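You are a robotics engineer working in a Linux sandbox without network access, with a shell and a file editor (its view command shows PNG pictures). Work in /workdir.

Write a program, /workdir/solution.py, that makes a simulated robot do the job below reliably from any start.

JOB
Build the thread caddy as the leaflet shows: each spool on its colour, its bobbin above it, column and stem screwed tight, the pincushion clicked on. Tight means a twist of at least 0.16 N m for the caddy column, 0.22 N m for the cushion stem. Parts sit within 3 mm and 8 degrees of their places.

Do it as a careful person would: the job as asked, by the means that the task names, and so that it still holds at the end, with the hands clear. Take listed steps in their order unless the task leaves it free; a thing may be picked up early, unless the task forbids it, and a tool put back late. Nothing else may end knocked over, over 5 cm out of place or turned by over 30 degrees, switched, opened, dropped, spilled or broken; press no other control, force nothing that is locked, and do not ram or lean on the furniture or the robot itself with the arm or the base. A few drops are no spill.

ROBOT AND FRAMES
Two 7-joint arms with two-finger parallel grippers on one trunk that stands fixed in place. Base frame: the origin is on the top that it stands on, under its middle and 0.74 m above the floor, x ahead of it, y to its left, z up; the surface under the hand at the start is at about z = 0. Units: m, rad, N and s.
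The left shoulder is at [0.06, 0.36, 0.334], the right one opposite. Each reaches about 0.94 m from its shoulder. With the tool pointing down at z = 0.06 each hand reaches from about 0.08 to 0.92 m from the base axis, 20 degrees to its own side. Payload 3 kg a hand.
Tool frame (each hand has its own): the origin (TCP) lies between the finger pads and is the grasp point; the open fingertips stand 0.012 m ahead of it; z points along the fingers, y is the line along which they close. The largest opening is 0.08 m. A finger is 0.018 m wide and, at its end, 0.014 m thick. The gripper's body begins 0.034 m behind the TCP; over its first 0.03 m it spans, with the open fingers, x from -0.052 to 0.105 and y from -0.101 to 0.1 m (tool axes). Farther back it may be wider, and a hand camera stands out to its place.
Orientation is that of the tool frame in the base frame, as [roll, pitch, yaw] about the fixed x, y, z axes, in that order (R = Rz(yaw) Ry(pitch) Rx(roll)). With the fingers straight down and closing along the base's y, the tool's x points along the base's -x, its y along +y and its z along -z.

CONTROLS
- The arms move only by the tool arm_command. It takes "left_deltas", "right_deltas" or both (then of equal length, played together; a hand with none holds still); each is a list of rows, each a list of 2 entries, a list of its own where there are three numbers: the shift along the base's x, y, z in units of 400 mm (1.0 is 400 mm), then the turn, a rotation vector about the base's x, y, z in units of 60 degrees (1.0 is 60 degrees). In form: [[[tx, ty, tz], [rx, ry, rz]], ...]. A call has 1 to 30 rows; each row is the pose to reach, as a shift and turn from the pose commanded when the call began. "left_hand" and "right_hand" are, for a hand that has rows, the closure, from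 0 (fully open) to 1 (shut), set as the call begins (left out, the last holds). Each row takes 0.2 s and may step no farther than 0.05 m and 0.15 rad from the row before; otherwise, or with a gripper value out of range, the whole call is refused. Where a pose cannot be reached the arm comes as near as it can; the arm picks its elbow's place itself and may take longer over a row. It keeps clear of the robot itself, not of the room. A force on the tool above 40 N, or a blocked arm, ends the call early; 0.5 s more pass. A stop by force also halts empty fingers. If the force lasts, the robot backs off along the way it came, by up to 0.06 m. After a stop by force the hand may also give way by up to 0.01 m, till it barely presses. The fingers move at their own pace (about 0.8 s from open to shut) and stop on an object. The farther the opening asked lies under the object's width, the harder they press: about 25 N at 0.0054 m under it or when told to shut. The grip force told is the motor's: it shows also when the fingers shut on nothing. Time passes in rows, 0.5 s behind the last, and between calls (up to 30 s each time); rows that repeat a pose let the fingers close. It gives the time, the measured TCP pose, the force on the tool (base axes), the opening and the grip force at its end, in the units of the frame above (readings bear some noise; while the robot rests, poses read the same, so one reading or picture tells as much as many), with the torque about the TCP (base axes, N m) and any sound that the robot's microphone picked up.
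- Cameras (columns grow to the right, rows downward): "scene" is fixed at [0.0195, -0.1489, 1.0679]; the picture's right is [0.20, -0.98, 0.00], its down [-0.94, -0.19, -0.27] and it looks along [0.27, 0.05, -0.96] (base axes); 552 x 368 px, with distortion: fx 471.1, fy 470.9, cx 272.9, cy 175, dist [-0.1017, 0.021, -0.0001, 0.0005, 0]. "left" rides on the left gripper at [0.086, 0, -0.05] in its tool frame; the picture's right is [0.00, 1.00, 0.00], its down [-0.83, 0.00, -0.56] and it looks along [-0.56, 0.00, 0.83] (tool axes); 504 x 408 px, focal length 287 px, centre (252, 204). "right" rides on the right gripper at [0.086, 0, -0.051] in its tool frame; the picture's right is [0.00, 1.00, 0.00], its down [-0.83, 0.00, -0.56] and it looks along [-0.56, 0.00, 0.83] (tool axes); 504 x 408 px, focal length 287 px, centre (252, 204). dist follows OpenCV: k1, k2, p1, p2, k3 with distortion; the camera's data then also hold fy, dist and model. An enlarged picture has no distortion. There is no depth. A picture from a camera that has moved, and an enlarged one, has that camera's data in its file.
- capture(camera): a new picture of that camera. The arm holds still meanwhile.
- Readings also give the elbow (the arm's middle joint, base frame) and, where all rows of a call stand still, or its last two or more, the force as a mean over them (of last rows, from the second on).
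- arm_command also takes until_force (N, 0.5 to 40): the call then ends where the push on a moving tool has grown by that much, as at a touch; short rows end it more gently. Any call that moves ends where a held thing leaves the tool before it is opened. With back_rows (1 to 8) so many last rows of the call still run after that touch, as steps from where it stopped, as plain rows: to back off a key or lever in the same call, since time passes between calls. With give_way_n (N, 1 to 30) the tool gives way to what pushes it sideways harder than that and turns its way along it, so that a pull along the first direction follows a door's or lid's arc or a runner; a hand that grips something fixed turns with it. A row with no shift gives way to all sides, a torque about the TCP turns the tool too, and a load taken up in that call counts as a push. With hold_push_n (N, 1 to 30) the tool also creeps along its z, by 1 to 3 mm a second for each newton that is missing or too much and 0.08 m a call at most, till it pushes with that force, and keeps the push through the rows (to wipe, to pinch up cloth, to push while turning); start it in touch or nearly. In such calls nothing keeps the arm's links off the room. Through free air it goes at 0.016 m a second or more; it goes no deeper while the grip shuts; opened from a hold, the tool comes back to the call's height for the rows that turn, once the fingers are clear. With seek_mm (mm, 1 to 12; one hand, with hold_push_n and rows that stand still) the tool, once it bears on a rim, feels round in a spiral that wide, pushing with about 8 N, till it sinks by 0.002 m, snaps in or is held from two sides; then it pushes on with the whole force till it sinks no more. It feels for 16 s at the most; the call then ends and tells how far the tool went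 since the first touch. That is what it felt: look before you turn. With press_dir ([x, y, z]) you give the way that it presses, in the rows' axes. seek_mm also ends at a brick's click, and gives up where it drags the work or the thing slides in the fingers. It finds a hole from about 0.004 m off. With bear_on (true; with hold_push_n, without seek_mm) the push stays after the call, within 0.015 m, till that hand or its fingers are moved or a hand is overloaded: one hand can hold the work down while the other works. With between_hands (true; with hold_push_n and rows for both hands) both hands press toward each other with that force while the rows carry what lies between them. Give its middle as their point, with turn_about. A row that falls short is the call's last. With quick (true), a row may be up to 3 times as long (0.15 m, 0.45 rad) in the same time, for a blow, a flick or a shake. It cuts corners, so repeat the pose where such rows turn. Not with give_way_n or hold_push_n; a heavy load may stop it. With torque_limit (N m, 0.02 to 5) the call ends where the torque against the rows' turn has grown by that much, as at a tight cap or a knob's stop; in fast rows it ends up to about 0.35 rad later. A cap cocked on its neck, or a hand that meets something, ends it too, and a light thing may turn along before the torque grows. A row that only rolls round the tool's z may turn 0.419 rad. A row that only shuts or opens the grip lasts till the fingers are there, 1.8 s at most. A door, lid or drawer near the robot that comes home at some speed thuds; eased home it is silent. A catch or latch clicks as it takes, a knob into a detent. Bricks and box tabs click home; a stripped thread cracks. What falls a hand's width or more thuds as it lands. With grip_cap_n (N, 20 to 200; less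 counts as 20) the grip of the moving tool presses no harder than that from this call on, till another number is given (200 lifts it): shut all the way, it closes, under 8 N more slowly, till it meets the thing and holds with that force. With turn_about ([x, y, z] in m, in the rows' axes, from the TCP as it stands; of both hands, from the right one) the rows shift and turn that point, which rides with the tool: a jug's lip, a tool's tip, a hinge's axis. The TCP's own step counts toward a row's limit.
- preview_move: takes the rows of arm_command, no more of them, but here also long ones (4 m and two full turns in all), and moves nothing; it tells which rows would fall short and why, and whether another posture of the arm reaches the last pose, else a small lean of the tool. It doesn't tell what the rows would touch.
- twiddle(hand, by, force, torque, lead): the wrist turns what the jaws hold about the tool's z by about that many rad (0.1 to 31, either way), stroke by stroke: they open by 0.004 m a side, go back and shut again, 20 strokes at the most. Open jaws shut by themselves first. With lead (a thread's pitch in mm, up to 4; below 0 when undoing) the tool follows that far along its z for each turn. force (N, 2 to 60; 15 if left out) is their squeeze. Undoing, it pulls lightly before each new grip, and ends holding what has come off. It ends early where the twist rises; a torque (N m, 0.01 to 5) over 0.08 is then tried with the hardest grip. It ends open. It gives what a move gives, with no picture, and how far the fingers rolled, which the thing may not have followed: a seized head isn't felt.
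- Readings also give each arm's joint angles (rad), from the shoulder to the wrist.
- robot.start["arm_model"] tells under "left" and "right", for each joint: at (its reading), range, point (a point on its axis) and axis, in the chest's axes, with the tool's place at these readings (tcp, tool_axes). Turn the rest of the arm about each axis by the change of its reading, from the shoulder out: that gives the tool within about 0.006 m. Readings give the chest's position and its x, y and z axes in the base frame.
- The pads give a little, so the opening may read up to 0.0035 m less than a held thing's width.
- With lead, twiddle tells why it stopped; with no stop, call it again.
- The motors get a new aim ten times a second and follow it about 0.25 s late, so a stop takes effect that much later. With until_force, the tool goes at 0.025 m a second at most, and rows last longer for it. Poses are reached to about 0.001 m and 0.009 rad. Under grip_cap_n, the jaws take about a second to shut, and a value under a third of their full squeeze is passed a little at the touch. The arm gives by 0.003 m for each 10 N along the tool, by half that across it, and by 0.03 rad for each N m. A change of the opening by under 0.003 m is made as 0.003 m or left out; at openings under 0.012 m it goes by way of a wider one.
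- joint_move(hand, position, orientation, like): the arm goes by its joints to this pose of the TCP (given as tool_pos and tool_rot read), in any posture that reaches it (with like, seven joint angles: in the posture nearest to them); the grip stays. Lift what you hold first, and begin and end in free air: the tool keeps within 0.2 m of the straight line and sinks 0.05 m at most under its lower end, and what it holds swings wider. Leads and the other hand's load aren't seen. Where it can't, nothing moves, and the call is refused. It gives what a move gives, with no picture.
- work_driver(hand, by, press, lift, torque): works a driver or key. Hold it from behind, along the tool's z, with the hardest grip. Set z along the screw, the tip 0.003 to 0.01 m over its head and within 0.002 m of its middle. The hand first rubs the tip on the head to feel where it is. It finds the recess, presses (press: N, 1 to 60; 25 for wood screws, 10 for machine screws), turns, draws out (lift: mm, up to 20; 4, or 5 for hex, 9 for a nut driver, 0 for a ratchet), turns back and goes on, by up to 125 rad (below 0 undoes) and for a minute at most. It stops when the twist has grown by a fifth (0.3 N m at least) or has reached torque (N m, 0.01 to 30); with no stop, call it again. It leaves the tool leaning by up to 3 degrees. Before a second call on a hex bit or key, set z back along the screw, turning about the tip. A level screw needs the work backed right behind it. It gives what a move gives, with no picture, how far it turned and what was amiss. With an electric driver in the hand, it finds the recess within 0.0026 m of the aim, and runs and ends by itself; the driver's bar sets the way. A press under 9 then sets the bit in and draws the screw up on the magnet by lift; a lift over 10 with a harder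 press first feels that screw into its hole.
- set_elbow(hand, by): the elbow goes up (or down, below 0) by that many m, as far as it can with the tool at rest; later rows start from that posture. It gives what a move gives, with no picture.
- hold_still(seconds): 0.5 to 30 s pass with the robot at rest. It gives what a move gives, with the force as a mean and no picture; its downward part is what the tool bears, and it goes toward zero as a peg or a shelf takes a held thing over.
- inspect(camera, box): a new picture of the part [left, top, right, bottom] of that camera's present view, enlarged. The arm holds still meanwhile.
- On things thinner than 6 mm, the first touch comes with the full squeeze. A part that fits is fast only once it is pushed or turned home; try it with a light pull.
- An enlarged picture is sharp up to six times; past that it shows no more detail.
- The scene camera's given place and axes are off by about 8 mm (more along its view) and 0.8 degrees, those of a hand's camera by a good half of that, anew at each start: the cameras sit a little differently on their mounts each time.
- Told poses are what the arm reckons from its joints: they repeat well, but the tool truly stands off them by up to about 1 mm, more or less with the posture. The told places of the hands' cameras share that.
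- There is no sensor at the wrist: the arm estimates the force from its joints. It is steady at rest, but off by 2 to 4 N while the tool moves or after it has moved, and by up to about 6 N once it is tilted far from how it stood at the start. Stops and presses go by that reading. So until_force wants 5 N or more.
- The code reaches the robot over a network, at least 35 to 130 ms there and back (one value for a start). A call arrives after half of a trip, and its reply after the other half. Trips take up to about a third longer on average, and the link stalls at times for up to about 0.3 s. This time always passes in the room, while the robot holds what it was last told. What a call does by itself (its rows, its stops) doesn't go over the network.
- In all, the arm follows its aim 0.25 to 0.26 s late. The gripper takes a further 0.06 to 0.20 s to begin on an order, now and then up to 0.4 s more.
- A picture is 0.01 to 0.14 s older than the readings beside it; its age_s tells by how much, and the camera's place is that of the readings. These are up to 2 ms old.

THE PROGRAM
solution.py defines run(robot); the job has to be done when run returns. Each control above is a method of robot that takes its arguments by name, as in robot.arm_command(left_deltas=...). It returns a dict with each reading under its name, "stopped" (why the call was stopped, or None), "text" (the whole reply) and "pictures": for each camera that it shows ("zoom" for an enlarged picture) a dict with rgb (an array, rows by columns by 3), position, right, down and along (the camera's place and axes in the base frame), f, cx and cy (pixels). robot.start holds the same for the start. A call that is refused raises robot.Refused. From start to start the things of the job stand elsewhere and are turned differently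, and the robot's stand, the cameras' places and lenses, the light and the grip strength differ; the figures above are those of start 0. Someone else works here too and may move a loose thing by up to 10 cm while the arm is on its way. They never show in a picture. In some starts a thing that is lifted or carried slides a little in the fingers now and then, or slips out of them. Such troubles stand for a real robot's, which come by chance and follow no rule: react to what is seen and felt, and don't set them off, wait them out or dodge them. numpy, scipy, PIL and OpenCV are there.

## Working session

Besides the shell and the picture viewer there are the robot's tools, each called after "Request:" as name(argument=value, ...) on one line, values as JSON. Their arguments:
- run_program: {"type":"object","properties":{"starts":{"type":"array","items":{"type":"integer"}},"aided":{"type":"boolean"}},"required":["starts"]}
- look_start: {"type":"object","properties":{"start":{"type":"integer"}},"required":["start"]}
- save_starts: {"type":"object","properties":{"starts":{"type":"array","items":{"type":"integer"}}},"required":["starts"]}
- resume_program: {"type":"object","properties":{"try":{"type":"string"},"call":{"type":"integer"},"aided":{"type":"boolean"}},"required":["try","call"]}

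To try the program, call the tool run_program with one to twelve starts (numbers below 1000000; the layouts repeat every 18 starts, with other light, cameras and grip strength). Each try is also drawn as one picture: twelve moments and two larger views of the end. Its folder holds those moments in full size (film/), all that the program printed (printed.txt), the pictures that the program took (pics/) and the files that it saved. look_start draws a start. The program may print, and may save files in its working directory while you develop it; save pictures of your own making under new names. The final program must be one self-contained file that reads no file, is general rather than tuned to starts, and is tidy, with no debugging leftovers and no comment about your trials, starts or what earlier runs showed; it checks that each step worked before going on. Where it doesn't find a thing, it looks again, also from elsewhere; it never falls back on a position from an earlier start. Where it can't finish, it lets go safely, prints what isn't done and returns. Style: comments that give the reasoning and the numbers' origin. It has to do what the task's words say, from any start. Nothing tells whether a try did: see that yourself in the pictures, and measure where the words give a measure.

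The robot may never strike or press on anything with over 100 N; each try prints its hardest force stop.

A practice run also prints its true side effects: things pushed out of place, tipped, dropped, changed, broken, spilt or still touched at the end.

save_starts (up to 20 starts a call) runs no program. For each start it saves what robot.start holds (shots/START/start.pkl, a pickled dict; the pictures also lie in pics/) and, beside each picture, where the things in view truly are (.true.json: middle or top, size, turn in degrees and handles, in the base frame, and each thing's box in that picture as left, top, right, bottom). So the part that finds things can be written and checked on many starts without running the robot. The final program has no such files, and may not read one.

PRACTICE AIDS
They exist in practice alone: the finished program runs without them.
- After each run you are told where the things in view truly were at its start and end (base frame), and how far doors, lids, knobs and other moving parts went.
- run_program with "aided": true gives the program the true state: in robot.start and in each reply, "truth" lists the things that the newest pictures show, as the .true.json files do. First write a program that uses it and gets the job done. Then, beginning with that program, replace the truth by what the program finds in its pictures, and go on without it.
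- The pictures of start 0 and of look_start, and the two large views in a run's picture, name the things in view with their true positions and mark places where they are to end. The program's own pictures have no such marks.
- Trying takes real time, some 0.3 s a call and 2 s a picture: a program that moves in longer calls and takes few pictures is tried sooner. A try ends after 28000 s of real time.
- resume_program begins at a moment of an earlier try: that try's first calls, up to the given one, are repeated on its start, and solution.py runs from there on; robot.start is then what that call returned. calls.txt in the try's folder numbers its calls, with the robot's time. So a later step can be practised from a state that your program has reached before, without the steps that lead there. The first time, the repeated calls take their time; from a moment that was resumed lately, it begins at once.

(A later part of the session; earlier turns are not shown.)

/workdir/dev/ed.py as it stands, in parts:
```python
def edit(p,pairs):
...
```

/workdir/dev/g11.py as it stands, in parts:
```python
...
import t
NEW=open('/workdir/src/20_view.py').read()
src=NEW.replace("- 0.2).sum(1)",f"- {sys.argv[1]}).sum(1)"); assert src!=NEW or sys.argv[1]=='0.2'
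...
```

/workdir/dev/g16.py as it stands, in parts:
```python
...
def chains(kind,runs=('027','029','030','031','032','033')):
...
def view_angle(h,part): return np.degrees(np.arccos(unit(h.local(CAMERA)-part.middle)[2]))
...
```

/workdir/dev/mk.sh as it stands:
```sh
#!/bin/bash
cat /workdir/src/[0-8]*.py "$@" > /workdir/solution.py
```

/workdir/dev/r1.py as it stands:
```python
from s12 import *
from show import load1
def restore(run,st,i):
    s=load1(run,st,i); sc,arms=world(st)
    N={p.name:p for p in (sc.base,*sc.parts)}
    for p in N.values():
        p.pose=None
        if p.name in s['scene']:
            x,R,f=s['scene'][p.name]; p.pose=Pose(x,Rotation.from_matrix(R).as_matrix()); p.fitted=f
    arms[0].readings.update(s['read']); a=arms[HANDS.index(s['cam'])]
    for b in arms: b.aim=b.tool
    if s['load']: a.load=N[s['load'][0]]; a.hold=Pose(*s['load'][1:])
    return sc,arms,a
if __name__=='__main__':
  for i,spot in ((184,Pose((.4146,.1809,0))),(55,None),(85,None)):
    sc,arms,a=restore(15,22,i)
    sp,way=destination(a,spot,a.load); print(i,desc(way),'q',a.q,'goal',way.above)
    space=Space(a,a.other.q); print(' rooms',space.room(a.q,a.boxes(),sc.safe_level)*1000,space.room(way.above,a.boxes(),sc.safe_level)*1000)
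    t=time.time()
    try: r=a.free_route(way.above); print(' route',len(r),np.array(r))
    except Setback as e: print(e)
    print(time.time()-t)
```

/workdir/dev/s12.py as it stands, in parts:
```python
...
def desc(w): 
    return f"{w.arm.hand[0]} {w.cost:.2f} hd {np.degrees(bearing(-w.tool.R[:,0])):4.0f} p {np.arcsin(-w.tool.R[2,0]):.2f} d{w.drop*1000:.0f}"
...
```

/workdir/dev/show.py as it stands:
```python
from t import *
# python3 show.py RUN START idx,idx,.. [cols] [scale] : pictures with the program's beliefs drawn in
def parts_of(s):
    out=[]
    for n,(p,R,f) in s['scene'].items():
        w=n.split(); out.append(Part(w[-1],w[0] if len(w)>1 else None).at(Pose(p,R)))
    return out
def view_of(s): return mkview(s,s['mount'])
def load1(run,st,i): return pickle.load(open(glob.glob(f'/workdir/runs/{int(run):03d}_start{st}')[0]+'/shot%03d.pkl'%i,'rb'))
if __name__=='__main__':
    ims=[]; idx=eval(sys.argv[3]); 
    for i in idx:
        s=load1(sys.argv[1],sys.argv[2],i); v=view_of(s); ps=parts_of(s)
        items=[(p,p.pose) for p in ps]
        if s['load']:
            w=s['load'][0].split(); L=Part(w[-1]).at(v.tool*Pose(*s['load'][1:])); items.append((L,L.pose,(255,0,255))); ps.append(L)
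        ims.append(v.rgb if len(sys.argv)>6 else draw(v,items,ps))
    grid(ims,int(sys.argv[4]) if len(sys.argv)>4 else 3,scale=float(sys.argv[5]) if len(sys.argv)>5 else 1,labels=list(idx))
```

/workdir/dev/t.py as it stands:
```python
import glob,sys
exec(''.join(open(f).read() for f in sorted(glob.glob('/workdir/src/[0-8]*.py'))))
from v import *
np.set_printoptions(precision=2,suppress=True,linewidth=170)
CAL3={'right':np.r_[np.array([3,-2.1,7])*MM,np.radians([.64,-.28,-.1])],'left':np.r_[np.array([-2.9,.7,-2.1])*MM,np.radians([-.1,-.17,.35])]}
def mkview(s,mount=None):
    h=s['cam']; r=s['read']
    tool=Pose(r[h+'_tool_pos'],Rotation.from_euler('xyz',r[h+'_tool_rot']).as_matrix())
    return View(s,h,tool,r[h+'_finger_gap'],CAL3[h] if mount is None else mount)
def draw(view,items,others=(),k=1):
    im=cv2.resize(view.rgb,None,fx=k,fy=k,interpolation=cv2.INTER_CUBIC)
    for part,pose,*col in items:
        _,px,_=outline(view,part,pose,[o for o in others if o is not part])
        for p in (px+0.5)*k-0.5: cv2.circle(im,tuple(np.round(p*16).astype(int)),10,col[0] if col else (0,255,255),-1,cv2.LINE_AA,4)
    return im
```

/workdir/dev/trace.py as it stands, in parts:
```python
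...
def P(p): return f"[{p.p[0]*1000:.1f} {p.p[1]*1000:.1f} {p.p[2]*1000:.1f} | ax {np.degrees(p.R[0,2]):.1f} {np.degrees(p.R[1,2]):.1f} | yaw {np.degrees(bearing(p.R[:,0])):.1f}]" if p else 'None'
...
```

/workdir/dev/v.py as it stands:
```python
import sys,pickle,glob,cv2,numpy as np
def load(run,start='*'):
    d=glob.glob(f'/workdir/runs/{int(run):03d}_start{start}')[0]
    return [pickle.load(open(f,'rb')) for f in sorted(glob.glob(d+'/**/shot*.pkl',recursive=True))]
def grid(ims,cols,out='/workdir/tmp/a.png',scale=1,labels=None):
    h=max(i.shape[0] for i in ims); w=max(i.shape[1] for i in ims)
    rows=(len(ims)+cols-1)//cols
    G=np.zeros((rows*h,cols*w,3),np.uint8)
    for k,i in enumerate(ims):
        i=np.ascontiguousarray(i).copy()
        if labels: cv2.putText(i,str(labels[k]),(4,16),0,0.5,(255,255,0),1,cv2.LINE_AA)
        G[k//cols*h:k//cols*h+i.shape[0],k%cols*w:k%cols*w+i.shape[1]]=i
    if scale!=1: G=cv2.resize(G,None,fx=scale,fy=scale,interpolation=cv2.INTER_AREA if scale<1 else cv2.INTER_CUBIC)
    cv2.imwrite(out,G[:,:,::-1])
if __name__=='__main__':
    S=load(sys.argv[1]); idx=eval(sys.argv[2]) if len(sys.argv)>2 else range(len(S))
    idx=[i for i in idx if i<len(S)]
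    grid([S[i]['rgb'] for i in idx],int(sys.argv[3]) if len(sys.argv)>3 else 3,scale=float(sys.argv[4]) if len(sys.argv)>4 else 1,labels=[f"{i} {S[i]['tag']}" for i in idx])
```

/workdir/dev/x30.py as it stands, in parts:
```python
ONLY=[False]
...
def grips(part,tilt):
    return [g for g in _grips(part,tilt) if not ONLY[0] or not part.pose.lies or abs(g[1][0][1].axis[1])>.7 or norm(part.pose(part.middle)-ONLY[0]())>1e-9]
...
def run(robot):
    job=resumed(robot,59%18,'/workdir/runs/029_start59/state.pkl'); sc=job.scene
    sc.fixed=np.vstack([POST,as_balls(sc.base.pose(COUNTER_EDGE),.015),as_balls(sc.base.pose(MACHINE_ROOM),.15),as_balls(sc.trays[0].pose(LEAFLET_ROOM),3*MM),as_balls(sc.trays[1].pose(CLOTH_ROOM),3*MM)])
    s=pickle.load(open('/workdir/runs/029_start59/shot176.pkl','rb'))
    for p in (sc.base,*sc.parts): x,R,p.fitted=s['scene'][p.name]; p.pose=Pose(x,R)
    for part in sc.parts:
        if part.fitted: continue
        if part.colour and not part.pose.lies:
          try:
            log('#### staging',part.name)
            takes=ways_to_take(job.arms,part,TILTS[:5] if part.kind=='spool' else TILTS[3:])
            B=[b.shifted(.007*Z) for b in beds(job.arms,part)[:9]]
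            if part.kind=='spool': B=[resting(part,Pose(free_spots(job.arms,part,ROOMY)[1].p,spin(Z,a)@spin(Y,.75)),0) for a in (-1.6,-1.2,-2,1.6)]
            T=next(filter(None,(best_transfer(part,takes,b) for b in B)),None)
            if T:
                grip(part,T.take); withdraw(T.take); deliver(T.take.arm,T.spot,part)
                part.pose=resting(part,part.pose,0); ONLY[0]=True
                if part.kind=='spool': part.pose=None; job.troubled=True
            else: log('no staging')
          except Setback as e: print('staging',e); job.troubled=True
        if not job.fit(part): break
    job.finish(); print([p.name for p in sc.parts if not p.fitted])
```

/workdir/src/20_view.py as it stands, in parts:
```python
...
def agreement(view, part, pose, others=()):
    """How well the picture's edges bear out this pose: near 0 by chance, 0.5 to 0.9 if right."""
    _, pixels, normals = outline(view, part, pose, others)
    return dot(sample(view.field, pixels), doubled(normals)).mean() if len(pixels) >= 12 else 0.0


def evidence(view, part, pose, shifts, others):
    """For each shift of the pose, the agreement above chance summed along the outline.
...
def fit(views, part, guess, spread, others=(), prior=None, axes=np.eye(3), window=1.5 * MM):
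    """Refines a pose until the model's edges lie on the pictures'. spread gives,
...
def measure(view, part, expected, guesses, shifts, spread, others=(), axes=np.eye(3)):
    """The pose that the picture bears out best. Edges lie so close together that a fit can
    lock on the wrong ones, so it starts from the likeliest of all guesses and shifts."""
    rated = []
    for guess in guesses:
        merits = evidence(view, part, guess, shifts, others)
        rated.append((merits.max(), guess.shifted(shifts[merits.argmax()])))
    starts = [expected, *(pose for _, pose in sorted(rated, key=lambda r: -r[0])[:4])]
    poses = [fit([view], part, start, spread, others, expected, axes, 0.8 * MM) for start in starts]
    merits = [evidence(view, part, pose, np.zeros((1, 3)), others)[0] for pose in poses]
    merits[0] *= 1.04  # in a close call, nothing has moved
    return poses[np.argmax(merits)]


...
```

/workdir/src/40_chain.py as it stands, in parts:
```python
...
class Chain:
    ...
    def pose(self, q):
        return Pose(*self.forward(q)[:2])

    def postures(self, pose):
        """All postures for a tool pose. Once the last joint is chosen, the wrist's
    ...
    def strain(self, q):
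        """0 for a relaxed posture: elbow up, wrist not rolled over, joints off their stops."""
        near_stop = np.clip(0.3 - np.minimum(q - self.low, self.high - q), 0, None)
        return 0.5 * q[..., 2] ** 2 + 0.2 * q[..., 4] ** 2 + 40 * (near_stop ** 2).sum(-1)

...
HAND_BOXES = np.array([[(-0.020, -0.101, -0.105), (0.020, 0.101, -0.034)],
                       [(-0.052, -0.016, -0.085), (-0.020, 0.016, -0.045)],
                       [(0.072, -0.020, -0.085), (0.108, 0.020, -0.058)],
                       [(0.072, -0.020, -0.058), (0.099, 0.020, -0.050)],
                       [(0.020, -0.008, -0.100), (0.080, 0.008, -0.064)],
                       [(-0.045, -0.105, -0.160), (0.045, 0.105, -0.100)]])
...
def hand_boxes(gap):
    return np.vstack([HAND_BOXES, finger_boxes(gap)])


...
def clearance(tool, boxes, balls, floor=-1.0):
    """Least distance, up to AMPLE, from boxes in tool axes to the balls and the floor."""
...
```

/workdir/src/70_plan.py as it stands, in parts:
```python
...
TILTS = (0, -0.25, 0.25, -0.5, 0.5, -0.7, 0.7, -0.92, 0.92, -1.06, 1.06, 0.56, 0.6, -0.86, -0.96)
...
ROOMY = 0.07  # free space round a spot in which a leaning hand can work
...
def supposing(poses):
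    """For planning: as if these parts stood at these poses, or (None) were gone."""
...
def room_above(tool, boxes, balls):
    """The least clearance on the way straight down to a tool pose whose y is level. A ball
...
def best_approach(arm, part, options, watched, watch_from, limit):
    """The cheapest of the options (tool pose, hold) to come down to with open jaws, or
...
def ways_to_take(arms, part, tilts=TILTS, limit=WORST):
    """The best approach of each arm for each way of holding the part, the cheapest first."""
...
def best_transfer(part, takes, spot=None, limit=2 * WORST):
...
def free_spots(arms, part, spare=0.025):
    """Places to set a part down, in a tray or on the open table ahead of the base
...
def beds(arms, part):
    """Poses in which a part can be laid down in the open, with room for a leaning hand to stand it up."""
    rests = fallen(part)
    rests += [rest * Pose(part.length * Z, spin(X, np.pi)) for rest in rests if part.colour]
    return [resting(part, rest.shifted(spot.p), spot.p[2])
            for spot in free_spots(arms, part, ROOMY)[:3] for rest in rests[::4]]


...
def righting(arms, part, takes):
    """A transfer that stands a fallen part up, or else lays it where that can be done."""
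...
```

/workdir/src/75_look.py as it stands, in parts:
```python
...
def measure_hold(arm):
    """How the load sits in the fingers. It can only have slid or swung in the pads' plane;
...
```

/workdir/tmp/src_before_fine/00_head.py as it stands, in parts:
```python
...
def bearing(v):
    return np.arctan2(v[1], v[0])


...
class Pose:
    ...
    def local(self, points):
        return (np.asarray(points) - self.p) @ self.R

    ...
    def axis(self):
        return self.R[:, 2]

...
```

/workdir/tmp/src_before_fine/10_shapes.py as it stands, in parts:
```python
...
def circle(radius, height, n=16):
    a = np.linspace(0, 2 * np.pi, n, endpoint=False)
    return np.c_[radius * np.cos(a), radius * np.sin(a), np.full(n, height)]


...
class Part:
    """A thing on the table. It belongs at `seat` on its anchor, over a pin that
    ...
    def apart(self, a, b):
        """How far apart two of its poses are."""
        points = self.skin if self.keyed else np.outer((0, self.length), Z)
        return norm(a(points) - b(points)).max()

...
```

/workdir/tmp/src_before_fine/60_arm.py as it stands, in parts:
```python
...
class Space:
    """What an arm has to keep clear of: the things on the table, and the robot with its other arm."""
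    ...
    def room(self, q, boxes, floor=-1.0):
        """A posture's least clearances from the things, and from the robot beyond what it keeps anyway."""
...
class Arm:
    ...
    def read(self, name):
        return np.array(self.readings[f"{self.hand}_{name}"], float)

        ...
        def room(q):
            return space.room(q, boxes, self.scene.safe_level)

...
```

```bash
cd /workdir/dev; cat > /tmp/e.py <<'E'
import sys; sys.path.insert(0,'.')
from ed import edit
edit('20_view.py',[("""    merits = [evidence(view, part, pose, np.zeros((1, 3)), others)[0] for pose in poses]
""","""    # Seen from its side or end, a bobbin's rings coincide; the sum would reward a tilt that parts them.
    merits = [agreement(view, part, pose) if part.kind == "bobbin" and not others
              else evidence(view, part, pose, np.zeros((1, 3)), others)[0] for pose in poses]
""")])
E
python3 /tmp/e.py; cat > g19.py <<'E'
from g16 import *
for k,cur,first,name in chains('bobbin'):
    ang=view_angle(first,Part('bobbin'))
    if 20<ang<65: continue
    h=first; line=''; worst=0
    for i in cur:
        a=FA(load1(*k,i),'bobbin'); a.hold=h
        try: measure_hold(a); h=a.hold; d=a.load.apart(h,first)*1000; line+=' %.1f(%.2f)'%(d,agreement(a.v,a.load,a.tool*h)); worst=max(worst,d)
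        except Setback: line+=' lost'; worst=9
    if worst>1.4: print(k,cur[0],name,'%.0f'%ang,line)
E
OMP_NUM_THREADS=1 timeout 500 python3 g19.py; python3 - <<'E'
s=open('x30.py').read()
# stage only the spool, and force one end grip after it lies
s=s.replace("if part.colour and not part.pose.lies:","if part.kind=='spool' and not part.pose.lies:")
s=s.replace("except Setback as e: print('staging',e); job.troubled=True","except Setback as e: print('staging',e); job.troubled=True; ONLY[0]=True")
s=s.replace("        if not job.fit(part): break","        if part.name=='purple spool': ONLY[0]=True\n        if not job.fit(part) or part.name=='blue spool': break")
open('x30.py','w').write(s)
E
./mk.sh trace.py x30.py
```

```text
(27, 42) 92 yellow bobbin 82  1.1(0.73) 1.5(0.73) 0.9(0.72)
(27, 45) 79 yellow bobbin 4  1.2(0.80) 1.6(0.84) 1.9(0.83)
(27, 46) 61 teal bobbin 82  1.6(0.80) 1.2(0.73)
(27, 46) 97 red bobbin 16  0.4(0.89) 1.5(0.90)
(27, 46) 146 pink bobbin 15  0.7(0.88) 1.3(0.78) 1.9(0.79)
(29, 55) 78 teal bobbin 8  1.1(0.94) 1.1(0.94) 1.5(0.91)
(29, 55) 105 yellow bobbin 68  1.9(0.86) 1.7(0.85) 1.7(0.85)
(29, 62) 74 teal bobbin 4  1.0(0.98) 1.6(0.96) 1.1(0.92) 1.5(0.96) 1.1(0.92) 1.3(0.96) 1.2(0.92)
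(29, 65) 115 red bobbin 82  0.9(0.79) 1.5(0.72) 1.9(0.73)
(29, 66) 148 purple bobbin 68  1.8(0.85) 1.5(0.81) 1.6(0.79)
(29, 66) 155 blue bobbin 68  0.4(0.88) 0.9(0.88) 1.4(0.85)
(29, 70) 151 pink bobbin 87  0.6(0.69) 0.5(0.85) 2.4(0.74)
(32, 59) 31 purple bobbin 88  1.2(0.78) 2.6(0.76) 2.4(0.63) 2.4(0.65)
(33, 59) 33 pink bobbin 87  1.1(0.77) 2.4(0.74) 2.2(0.76)
```

Request:
resume_program(try="029_start59", call=741)

```text
start 59: the program ran to its end; ended at 1602 s after 120 calls; force stops 0; side effects: none; picture: runs/034_start59/film.png
truly, at the start (base frame, m): caddy tier middle [0.389, -0.233, 0.043], turned -104.0 degrees; silk spool middle [0.297, -0.203, 0.029], turned 137.0 degrees; silk bobbin middle [0.28, 0.316, 0.01], turned -92.0 degrees; silk spool middle [0.453, 0.259, 0.029], turned -92.0 degrees; silk bobbin middle [0.32, -0.09, 0.01], turned -151.0 degrees; silk spool middle [0.384, 0.415, 0.029], turned -92.0 degrees; silk spool middle [0.378, 0.259, 0.029], turned -92.0 degrees; silk bobbin middle [0.279, -0.08, 0.01], turned -104.0 degrees; silk spool middle [0.39, -0.108, 0.029], turned -104.0 degrees; silk bobbin middle [0.259, 0.376, 0.01], turned -5.0 degrees; silk spool middle [0.381, 0.337, 0.029], turned -92.0 degrees; silk bobbin middle [0.282, -0.127, 0.01], turned 51.0 degrees; silk spool middle [0.301, 0.4, 0.029], turned 98.0 degrees; silk bobbin middle [0.278, 0.261, 0.01], turned -92.0 degrees; silk spool middle [0.329, 0.272, 0.029], turned 23.0 degrees; silk bobbin middle [0.32, 0.334, 0.01], turned 8.0 degrees
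truly, at the end (base frame, m): caddy tier middle [0.311, 0.079, 0.149], turned -91.0 degrees; silk spool middle [0.257, 0.081, 0.047], turned 146.0 degrees; silk bobbin middle [0.258, 0.082, 0.078], turned -63.0 degrees; silk spool middle [0.292, 0.03, 0.047], turned 155.0 degrees; silk spool middle [0.352, 0.047, 0.047], turned 5.0 degrees; silk spool middle [0.355, 0.109, 0.047], turned 136.0 degrees; silk bobbin middle [0.355, 0.109, 0.078], turned -38.0 degrees; silk spool middle [0.297, 0.13, 0.047], turned -166.0 degrees; silk bobbin middle [0.296, 0.13, 0.078], turned 71.0 degrees; silk spool middle [0.381, 0.337, 0.029], turned -92.0 degrees; silk bobbin middle [0.282, -0.127, 0.01], turned 51.0 degrees; silk spool middle [0.674, -0.021, 0.015], turned 14.0 degrees; silk bobbin middle [0.278, 0.261, 0.01], turned -92.0 degrees; silk spool middle [0.334, 0.117, 0.145], turned -9.0 degrees; silk bobbin middle [0.32, 0.334, 0.01], turned 8.0 degrees; caddy column middle [0.311, 0.079, 0.083], turned 79.0 degrees
purple spool: no grip reaches the purple spool
purple spool: no grip reaches the purple spool
purple spool: no grip reaches the purple spool
purple spool: no grip reaches the purple spool
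purple spool: no grip reaches the purple spool
['purple spool', 'blue spool', 'pink bobbin', 'purple bobbin', 'blue bobbin', 'cushion']
```

```bash
cd /workdir/dev; cat > g20.py <<'E'
from r1 import *
import t
sc,arms,a=restore(29,59,176); a.load=None
part=next(p for p in sc.parts if p.name=='purple spool'); print(part.pose.p,part.pose.axis)
takes=ways_to_take(arms,part,TILTS,10); ends=[w for w in takes if abs(w.hold.axis[1])>.7]
print(len(takes),[desc(w) for w in ends][:6])
print([(c,round(abs(o[0][1].axis[1]),2)) for c,o in grips(part,0)])
T=righting(arms,part,ends); print(T and (desc(T.take),desc(T.put),T.spot.p))
for bed in beds(arms,part)[:12]:
    T=best_transfer(part,ends,bed); line=f'{bed.p} {np.degrees(bearing(bed.axis)):.0f} {T and round(T.cost,1)}'
    with supposing({part:bed}):
        W=ways_to_take(arms,part,TILTS[4:8]); U=[best_transfer(part,W,s) for s in free_spots(arms,part,ROOMY)[:3]]
    print(line,[u and round(u.cost,1) for u in U])
E
OMP_NUM_THREADS=1 timeout 500 python3 g20.py
```

```text
[ 0.68 -0.04  0.01] [-0.26  0.97  0.  ]
123 []
[(0, np.float64(0.0)), (0.8, np.float64(0.0)), (2, np.float64(0.0)), (0, np.float64(0.0)), (2, np.float64(1.0)), (0.8, np.float64(0.0)), (2.8, np.float64(1.0)), (2, np.float64(0.0)), (4, np.float64(1.0)), (0, np.float64(0.0)), (0.8, np.float64(0.0)), (2, np.float64(0.0)), (0, np.float64(0.0)), (2, np.float64(1.0)), (0.8, np.float64(0.0)), (2.8, np.float64(1.0)), (2, np.float64(0.0)), (4, np.float64(1.0)), (0, np.float64(0.0)), (0.8, np.float64(0.0)), (2, np.float64(0.0)), (0, np.float64(0.0)), (2, np.float64(1.0)), (0.8, np.float64(0.0)), (2.8, np.float64(1.0)), (2, np.float64(0.0)), (4, np.float64(1.0)), (0, np.float64(0.0)), (0.8, np.float64(0.0)), (2, np.float64(0.0)), (0, np.float64(0.0)), (2, np.float64(1.0)),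 (0.8, np.float64(0.0)), (2.8, np.float64(1.0)), (2, np.float64(0.0)), (4, np.float64(1.0))]
None
[ 0.53 -0.02  0.01] 0 None [np.float64(4.6), np.float64(4.6), np.float64(4.4)]
[ 0.53 -0.04  0.01] 40 None [np.float64(3.6), np.float64(3.6), np.float64(3.5)]
[ 0.55 -0.05  0.01] 80 None [np.float64(3.1), np.float64(3.1), np.float64(3.1)]
[ 0.56 -0.04  0.01] 120 None [np.float64(2.9), np.float64(2.9), np.float64(2.8)]
[ 0.57 -0.03  0.01] 160 None [np.float64(4.8), np.float64(4.8), np.float64(4.7)]
[ 0.57 -0.01  0.01] -160 None [np.float64(4.3), np.float64(4.3), np.float64(4.1)]
[0.56 0.   0.01] -120 None [np.float64(3.7), np.float64(3.7), np.float64(4.0)]
[0.55 0.   0.01] -80 None [np.float64(3.0), np.float64(3.0), np.float64(2.9)]
[ 0.53 -0.01  0.01] -40 None [np.float64(2.8), np.float64(2.8), np.float64(2.7)]
[ 0.57 -0.02  0.01] 0 None [None, None, None]
[ 0.58 -0.04  0.01] 40 None [np.float64(3.3), np.float64(3.3), np.float64(3.5)]
[ 0.59 -0.05  0.01] 80 None [np.float64(2.7), np.float64(2.7), np.float64(2.7)]
```

```bash
cd /workdir/dev; cat > g21.py <<'E'
from r1 import *
sc,arms,a=restore(29,59,176); a.load=None
part=next(p for p in sc.parts if p.name=='purple spool'); watched=part.pose(circle(part.radius, part.face, 8))
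for c,o in grips(part,0):
  if abs(o[0][1].axis[1])>.7 and c==2:
    for arm in arms:
        tool=o[0][0]; sp=Space(arm,but=part); boxes=hand_boxes(.06); P=arm.chain.postures(tool)
        print(arm.hand,tool.p,len(P),best_approach(arm,part,o,watched,.05,10) is not None,room_above(tool,boxes,sp.things),clearance(tool,boxes,sp.things),len(P) and sp.room(P[arm.chain.strain(P).argmin()],HAND_BOXES))
print(sc.table.local(part.pose(part.middle)), sc.trays[0].pose.local(part.pose(part.middle)))
E
OMP_NUM_THREADS=1 timeout 500 python3 g21.py
```

```text
left [ 0.67 -0.02  0.01] 48 False -0.003 -0.003 [-0.02  0.02]
right [ 0.67 -0.02  0.01] 56 False -0.003 -0.003 [-0.    0.02]
left [ 0.67 -0.02  0.01] 49 False -0.003 -0.003 [-0.02  0.02]
right [ 0.67 -0.02  0.01] 52 False -0.003 -0.003 [-0.    0.02]
left [ 0.67 -0.02  0.01] 49 False -0.003 -0.003 [-0.02  0.02]
right [ 0.67 -0.02  0.01] 52 False -0.003 -0.003 [-0.    0.02]
left [ 0.67 -0.02  0.01] 48 False -0.003 -0.003 [-0.02  0.02]
right [ 0.67 -0.02  0.01] 56 False -0.003 -0.003 [-0.    0.02]
[ 0.37 -0.08  0.01] [ 0.32 -0.35  0.01]
```

```bash
cd /workdir/dev; sed -i "/if part.name=='purple spool': ONLY/d" x30.py; ./mk.sh trace.py x30.py
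```

```text
(no output)
```

Request:
resume_program(try="029_start59", call=741)

```text
start 59: the program ran to its end; ended at 1706 s after 196 calls; force stops 0; side effects: none; picture: runs/035_start59/film.png
truly, at the start (base frame, m): caddy tier middle [0.389, -0.233, 0.043], turned -104.0 degrees; silk spool middle [0.297, -0.203, 0.029], turned 137.0 degrees; silk bobbin middle [0.28, 0.316, 0.01], turned -92.0 degrees; silk spool middle [0.453, 0.259, 0.029], turned -92.0 degrees; silk bobbin middle [0.32, -0.09, 0.01], turned -151.0 degrees; silk spool middle [0.384, 0.415, 0.029], turned -92.0 degrees; silk spool middle [0.378, 0.259, 0.029], turned -92.0 degrees; silk bobbin middle [0.279, -0.08, 0.01], turned -104.0 degrees; silk spool middle [0.39, -0.108, 0.029], turned -104.0 degrees; silk bobbin middle [0.259, 0.376, 0.01], turned -5.0 degrees; silk spool middle [0.381, 0.337, 0.029], turned -92.0 degrees; silk bobbin middle [0.282, -0.127, 0.01], turned 51.0 degrees; silk spool middle [0.301, 0.4, 0.029], turned 98.0 degrees; silk bobbin middle [0.278, 0.261, 0.01], turned -92.0 degrees; silk spool middle [0.329, 0.272, 0.029], turned 23.0 degrees; silk bobbin middle [0.32, 0.334, 0.01], turned 8.0 degrees
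truly, at the end (base frame, m): caddy tier middle [0.311, 0.079, 0.149], turned -91.0 degrees; silk spool middle [0.257, 0.081, 0.047], turned 146.0 degrees; silk bobbin middle [0.258, 0.082, 0.078], turned -63.0 degrees; silk spool middle [0.292, 0.03, 0.047], turned 155.0 degrees; silk bobbin middle [0.292, 0.029, 0.078], turned -163.0 degrees; silk spool middle [0.352, 0.047, 0.047], turned 5.0 degrees; silk spool middle [0.355, 0.109, 0.047], turned 136.0 degrees; silk bobbin middle [0.355, 0.109, 0.078], turned -38.0 degrees; silk spool middle [0.297, 0.13, 0.047], turned -166.0 degrees; silk bobbin middle [0.296, 0.13, 0.078], turned 71.0 degrees; silk spool middle [0.266, 0.081, 0.145], turned 174.0 degrees; silk bobbin middle [0.282, -0.127, 0.01], turned 51.0 degrees; silk spool middle [0.332, 0.04, 0.145], turned 154.0 degrees; silk bobbin middle [0.278, 0.261, 0.01], turned -92.0 degrees; silk spool middle [0.334, 0.117, 0.145], turned -9.0 degrees; silk bobbin middle [0.32, 0.334, 0.01], turned 8.0 degrees
blue spool: the blue spool is not where it was
['pink bobbin', 'purple bobbin', 'blue bobbin', 'cushion']
```

```bash
cd /workdir/dev; grep -v "^  shot" ../runs/035_start59/log.txt | cut -c1-180 | sed -n '38,600p' | grep -v "joint  ->.*g[0-9]*  $" | grep -v "arm_c  ->.*g[0-9]*  $" | grep -v "FEEL left -\?0\." | grep -v "until_force.*g[0-9]*  $" | grep -v "^     "
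```

```text
  c33 t1425 r arm_c {'right_hand': 0.5125} -> [334.6  37.3 144.3] gap 39.2 F[-0.3  0.6 -0.6] g0  
  SEAT 0.98 [-0.26  0.04  0.53] [332.4 40.2 119.8 | ax 0.0 0.0 | yaw -1.3]
#### staging blue spool
  c38 t1431 r arm_c {'right_hand': 0.5125} -> [335.1  36.9 268.4] gap 39.2 F[-0.3  0.9 -2.4] g0  
  LOCATE 0.80 blue spool [379.8 337.0 4.2 | ax -0.0 -0.0 | yaw -3.9]
  LOCATE 0.79 blue spool [379.9 337.1 4.4 | ax -0.0 -0.0 | yaw -3.9]
  c49 t1445 r arm_c {'right_hand': 1.0} -> [379.9 336.9  49.2] gap 27.7 F[-1.1  1.2  0.7] g33  
  HOLD 0.88 [-21.62 -0.40 40.00 | sw 28.6 side 0.6]
  DEST [596.6 -22.8 9.9 | ax -1.1 -39.0 | yaw -91.7] r 0.56 hd   90 p 0.25 d0
  HOLD 0.84 [-21.57 -0.23 40.22 | sw 28.5 side 0.8]
  c60 t1460 r arm_c {'right_hand': 0.5125} -> [596.1 -53.1  43.3] gap 38.6 F[-0.7  0.6  0.3] g0  
====  blue spool
  wall 193 cpu 12
  RECOVER
  c62 t1463 l hold_ {'seconds': 1.0} -> [246.3 791.3 712.2] gap 15.4 F[1.  1.7 0.5] g0  
  ANCHOR 0.69 [310.4 79.5 110.2 | ax 0.0 0.0 | yaw -1.3]
  NOT ON PIN 0.08
  RECOGNISE spool [603.63 -46.56  14.5 ] lean 90 -> (array([604.42, -46.9 ,  14.92]), 'lean 90 brg 93', '0.85') last 0.85 2.2s
  MISSING []
  PLAN blue spool ('blue spool', 'r 3.68 hd -177 p -0.50 d0', 'r 0.21 hd   90 p -0.00 d0', '[526.3 -21.0 14.5 | ax 57.3 0.0 | yaw 0.0]') 0.0s
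  c97 t1534 r arm_c {'right_hand': 0.25} -> [603.4 -72.5 130.4] gap 59.6 F[-1.7  1.7 -0.4] g0  
  LOCATE 0.69 blue spool [606.0 -71.9 14.9 | ax -3.4 57.2 | yaw 86.9]
  LOCATE 0.78 blue spool [605.8 -72.2 15.2 | ax -3.5 57.2 | yaw 87.0]
  c108 t1551 r arm_c {'right_hand': 1.0} -> [604.2 -47.5  18.2] gap 50.1 F[-1.5  1.7  1. ] g33  
  HOLD 0.79 [-0.13 24.70 2.58 | sw -179.9 side -89.8]
  DEST [526.3 -21.0 14.5 | ax 57.3 0.0 | yaw 0.0] r 0.22 hd   90 p 0.00 d0
  HOLD 0.74 [-1.50 25.29 3.56 | sw 174.8 side -89.8]
  c118 t1564 r arm_c {'right_hand': 0.25} -> [551.8 -23.   18. ] gap 59.9 F[-1.7  1.7  0.1] g0  
  PLAN blue spool ('blue spool', 'r 2.05 hd    0 p 0.56 d0', 'r 2.58 hd -180 p -1.01 d0', 'None') 0.0s
  c120 t1570 r arm_c {'right_hand': 0.5125} -> [551.8 -22.7  91.9] gap 38.9 F[-1.3  0.4 -0.5] g0  
  SETBACK in locate : the blue spool is not where it was (last agreement 0.31)
  RECOVER
  c126 t1580 l hold_ {'seconds': 1.0} -> [246.6 790.7 712.7] gap 15.4 F[1.3 0.5 1. ] g0  
  ANCHOR 0.68 [310.7 79.3 110.1 | ax 0.0 0.0 | yaw -0.9]
  NOT ON PIN 0.08
  RECOGNISE spool [552.27 -38.72  14.5 ] lean 90 -> (array([551.52, -38.71,  15.06]), 'lean 90 brg 0', '0.74') last 0.74 2.0s
  MISSING []
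  PLAN blue spool ('blue spool', 'r 1.90 hd -180 p -0.70 d0', 'r 3.44 hd    9 p 0.87 d0', 'None') 0.0s
  c160 t1650 r arm_c {'right_hand': 0.5125} -> [552.1 -64.3 130.3] gap 38.9 F[-0.9  0.8  0.6] g0  
  LOCATE 0.74 blue spool [576.3 -39.1 14.7 | ax -57.3 -0.2 | yaw 0.2]
  LOCATE 0.74 blue spool [576.3 -38.8 14.9 | ax -57.3 -0.2 | yaw 0.3]
  c171 t1665 r arm_c {'right_hand': 1.0} -> [531.5 -38.6  18.8] gap 27.7 F[-1.2  1.7  1.7] g33  
  HOLD 0.64 [31.14 0.16 32.17 | sw -49.7 side 0.1]
  DEST None r 3.37 hd    9 p 0.87 d0
  HOLD 0.65 [30.29 -0.00 34.07 | sw -47.3 side 0.2]
  LOOKOUT [-10.   -17.32   0.  ]
  HOLD 0.67 [30.84 0.14 33.92 | sw -47.1 side 0.2]
  ANCHOR 0.77 [310.6 79.5 109.6 | ax 0.0 0.0 | yaw -1.6]
  c188 t1695 r arm_c {'right_hand': 0.5125} -> [261.7  80.4 165.5] gap 38.6 F[-1.   3.2  1. ] g0  
  LOOKOUT [  0. -20.   0.]
  SEAT 0.90 [0.02 0.16 0.64] [265.6 80.7 119.6 | ax 0.0 0.0 | yaw -1.6]
```

```bash
cd /workdir/dev; ./mk.sh trace.py; cp -r ../src ../tmp/src_run36; df -h /workdir | tail -1
```

```text
/dev/vda        252G  9.3G   72G  12% /
```

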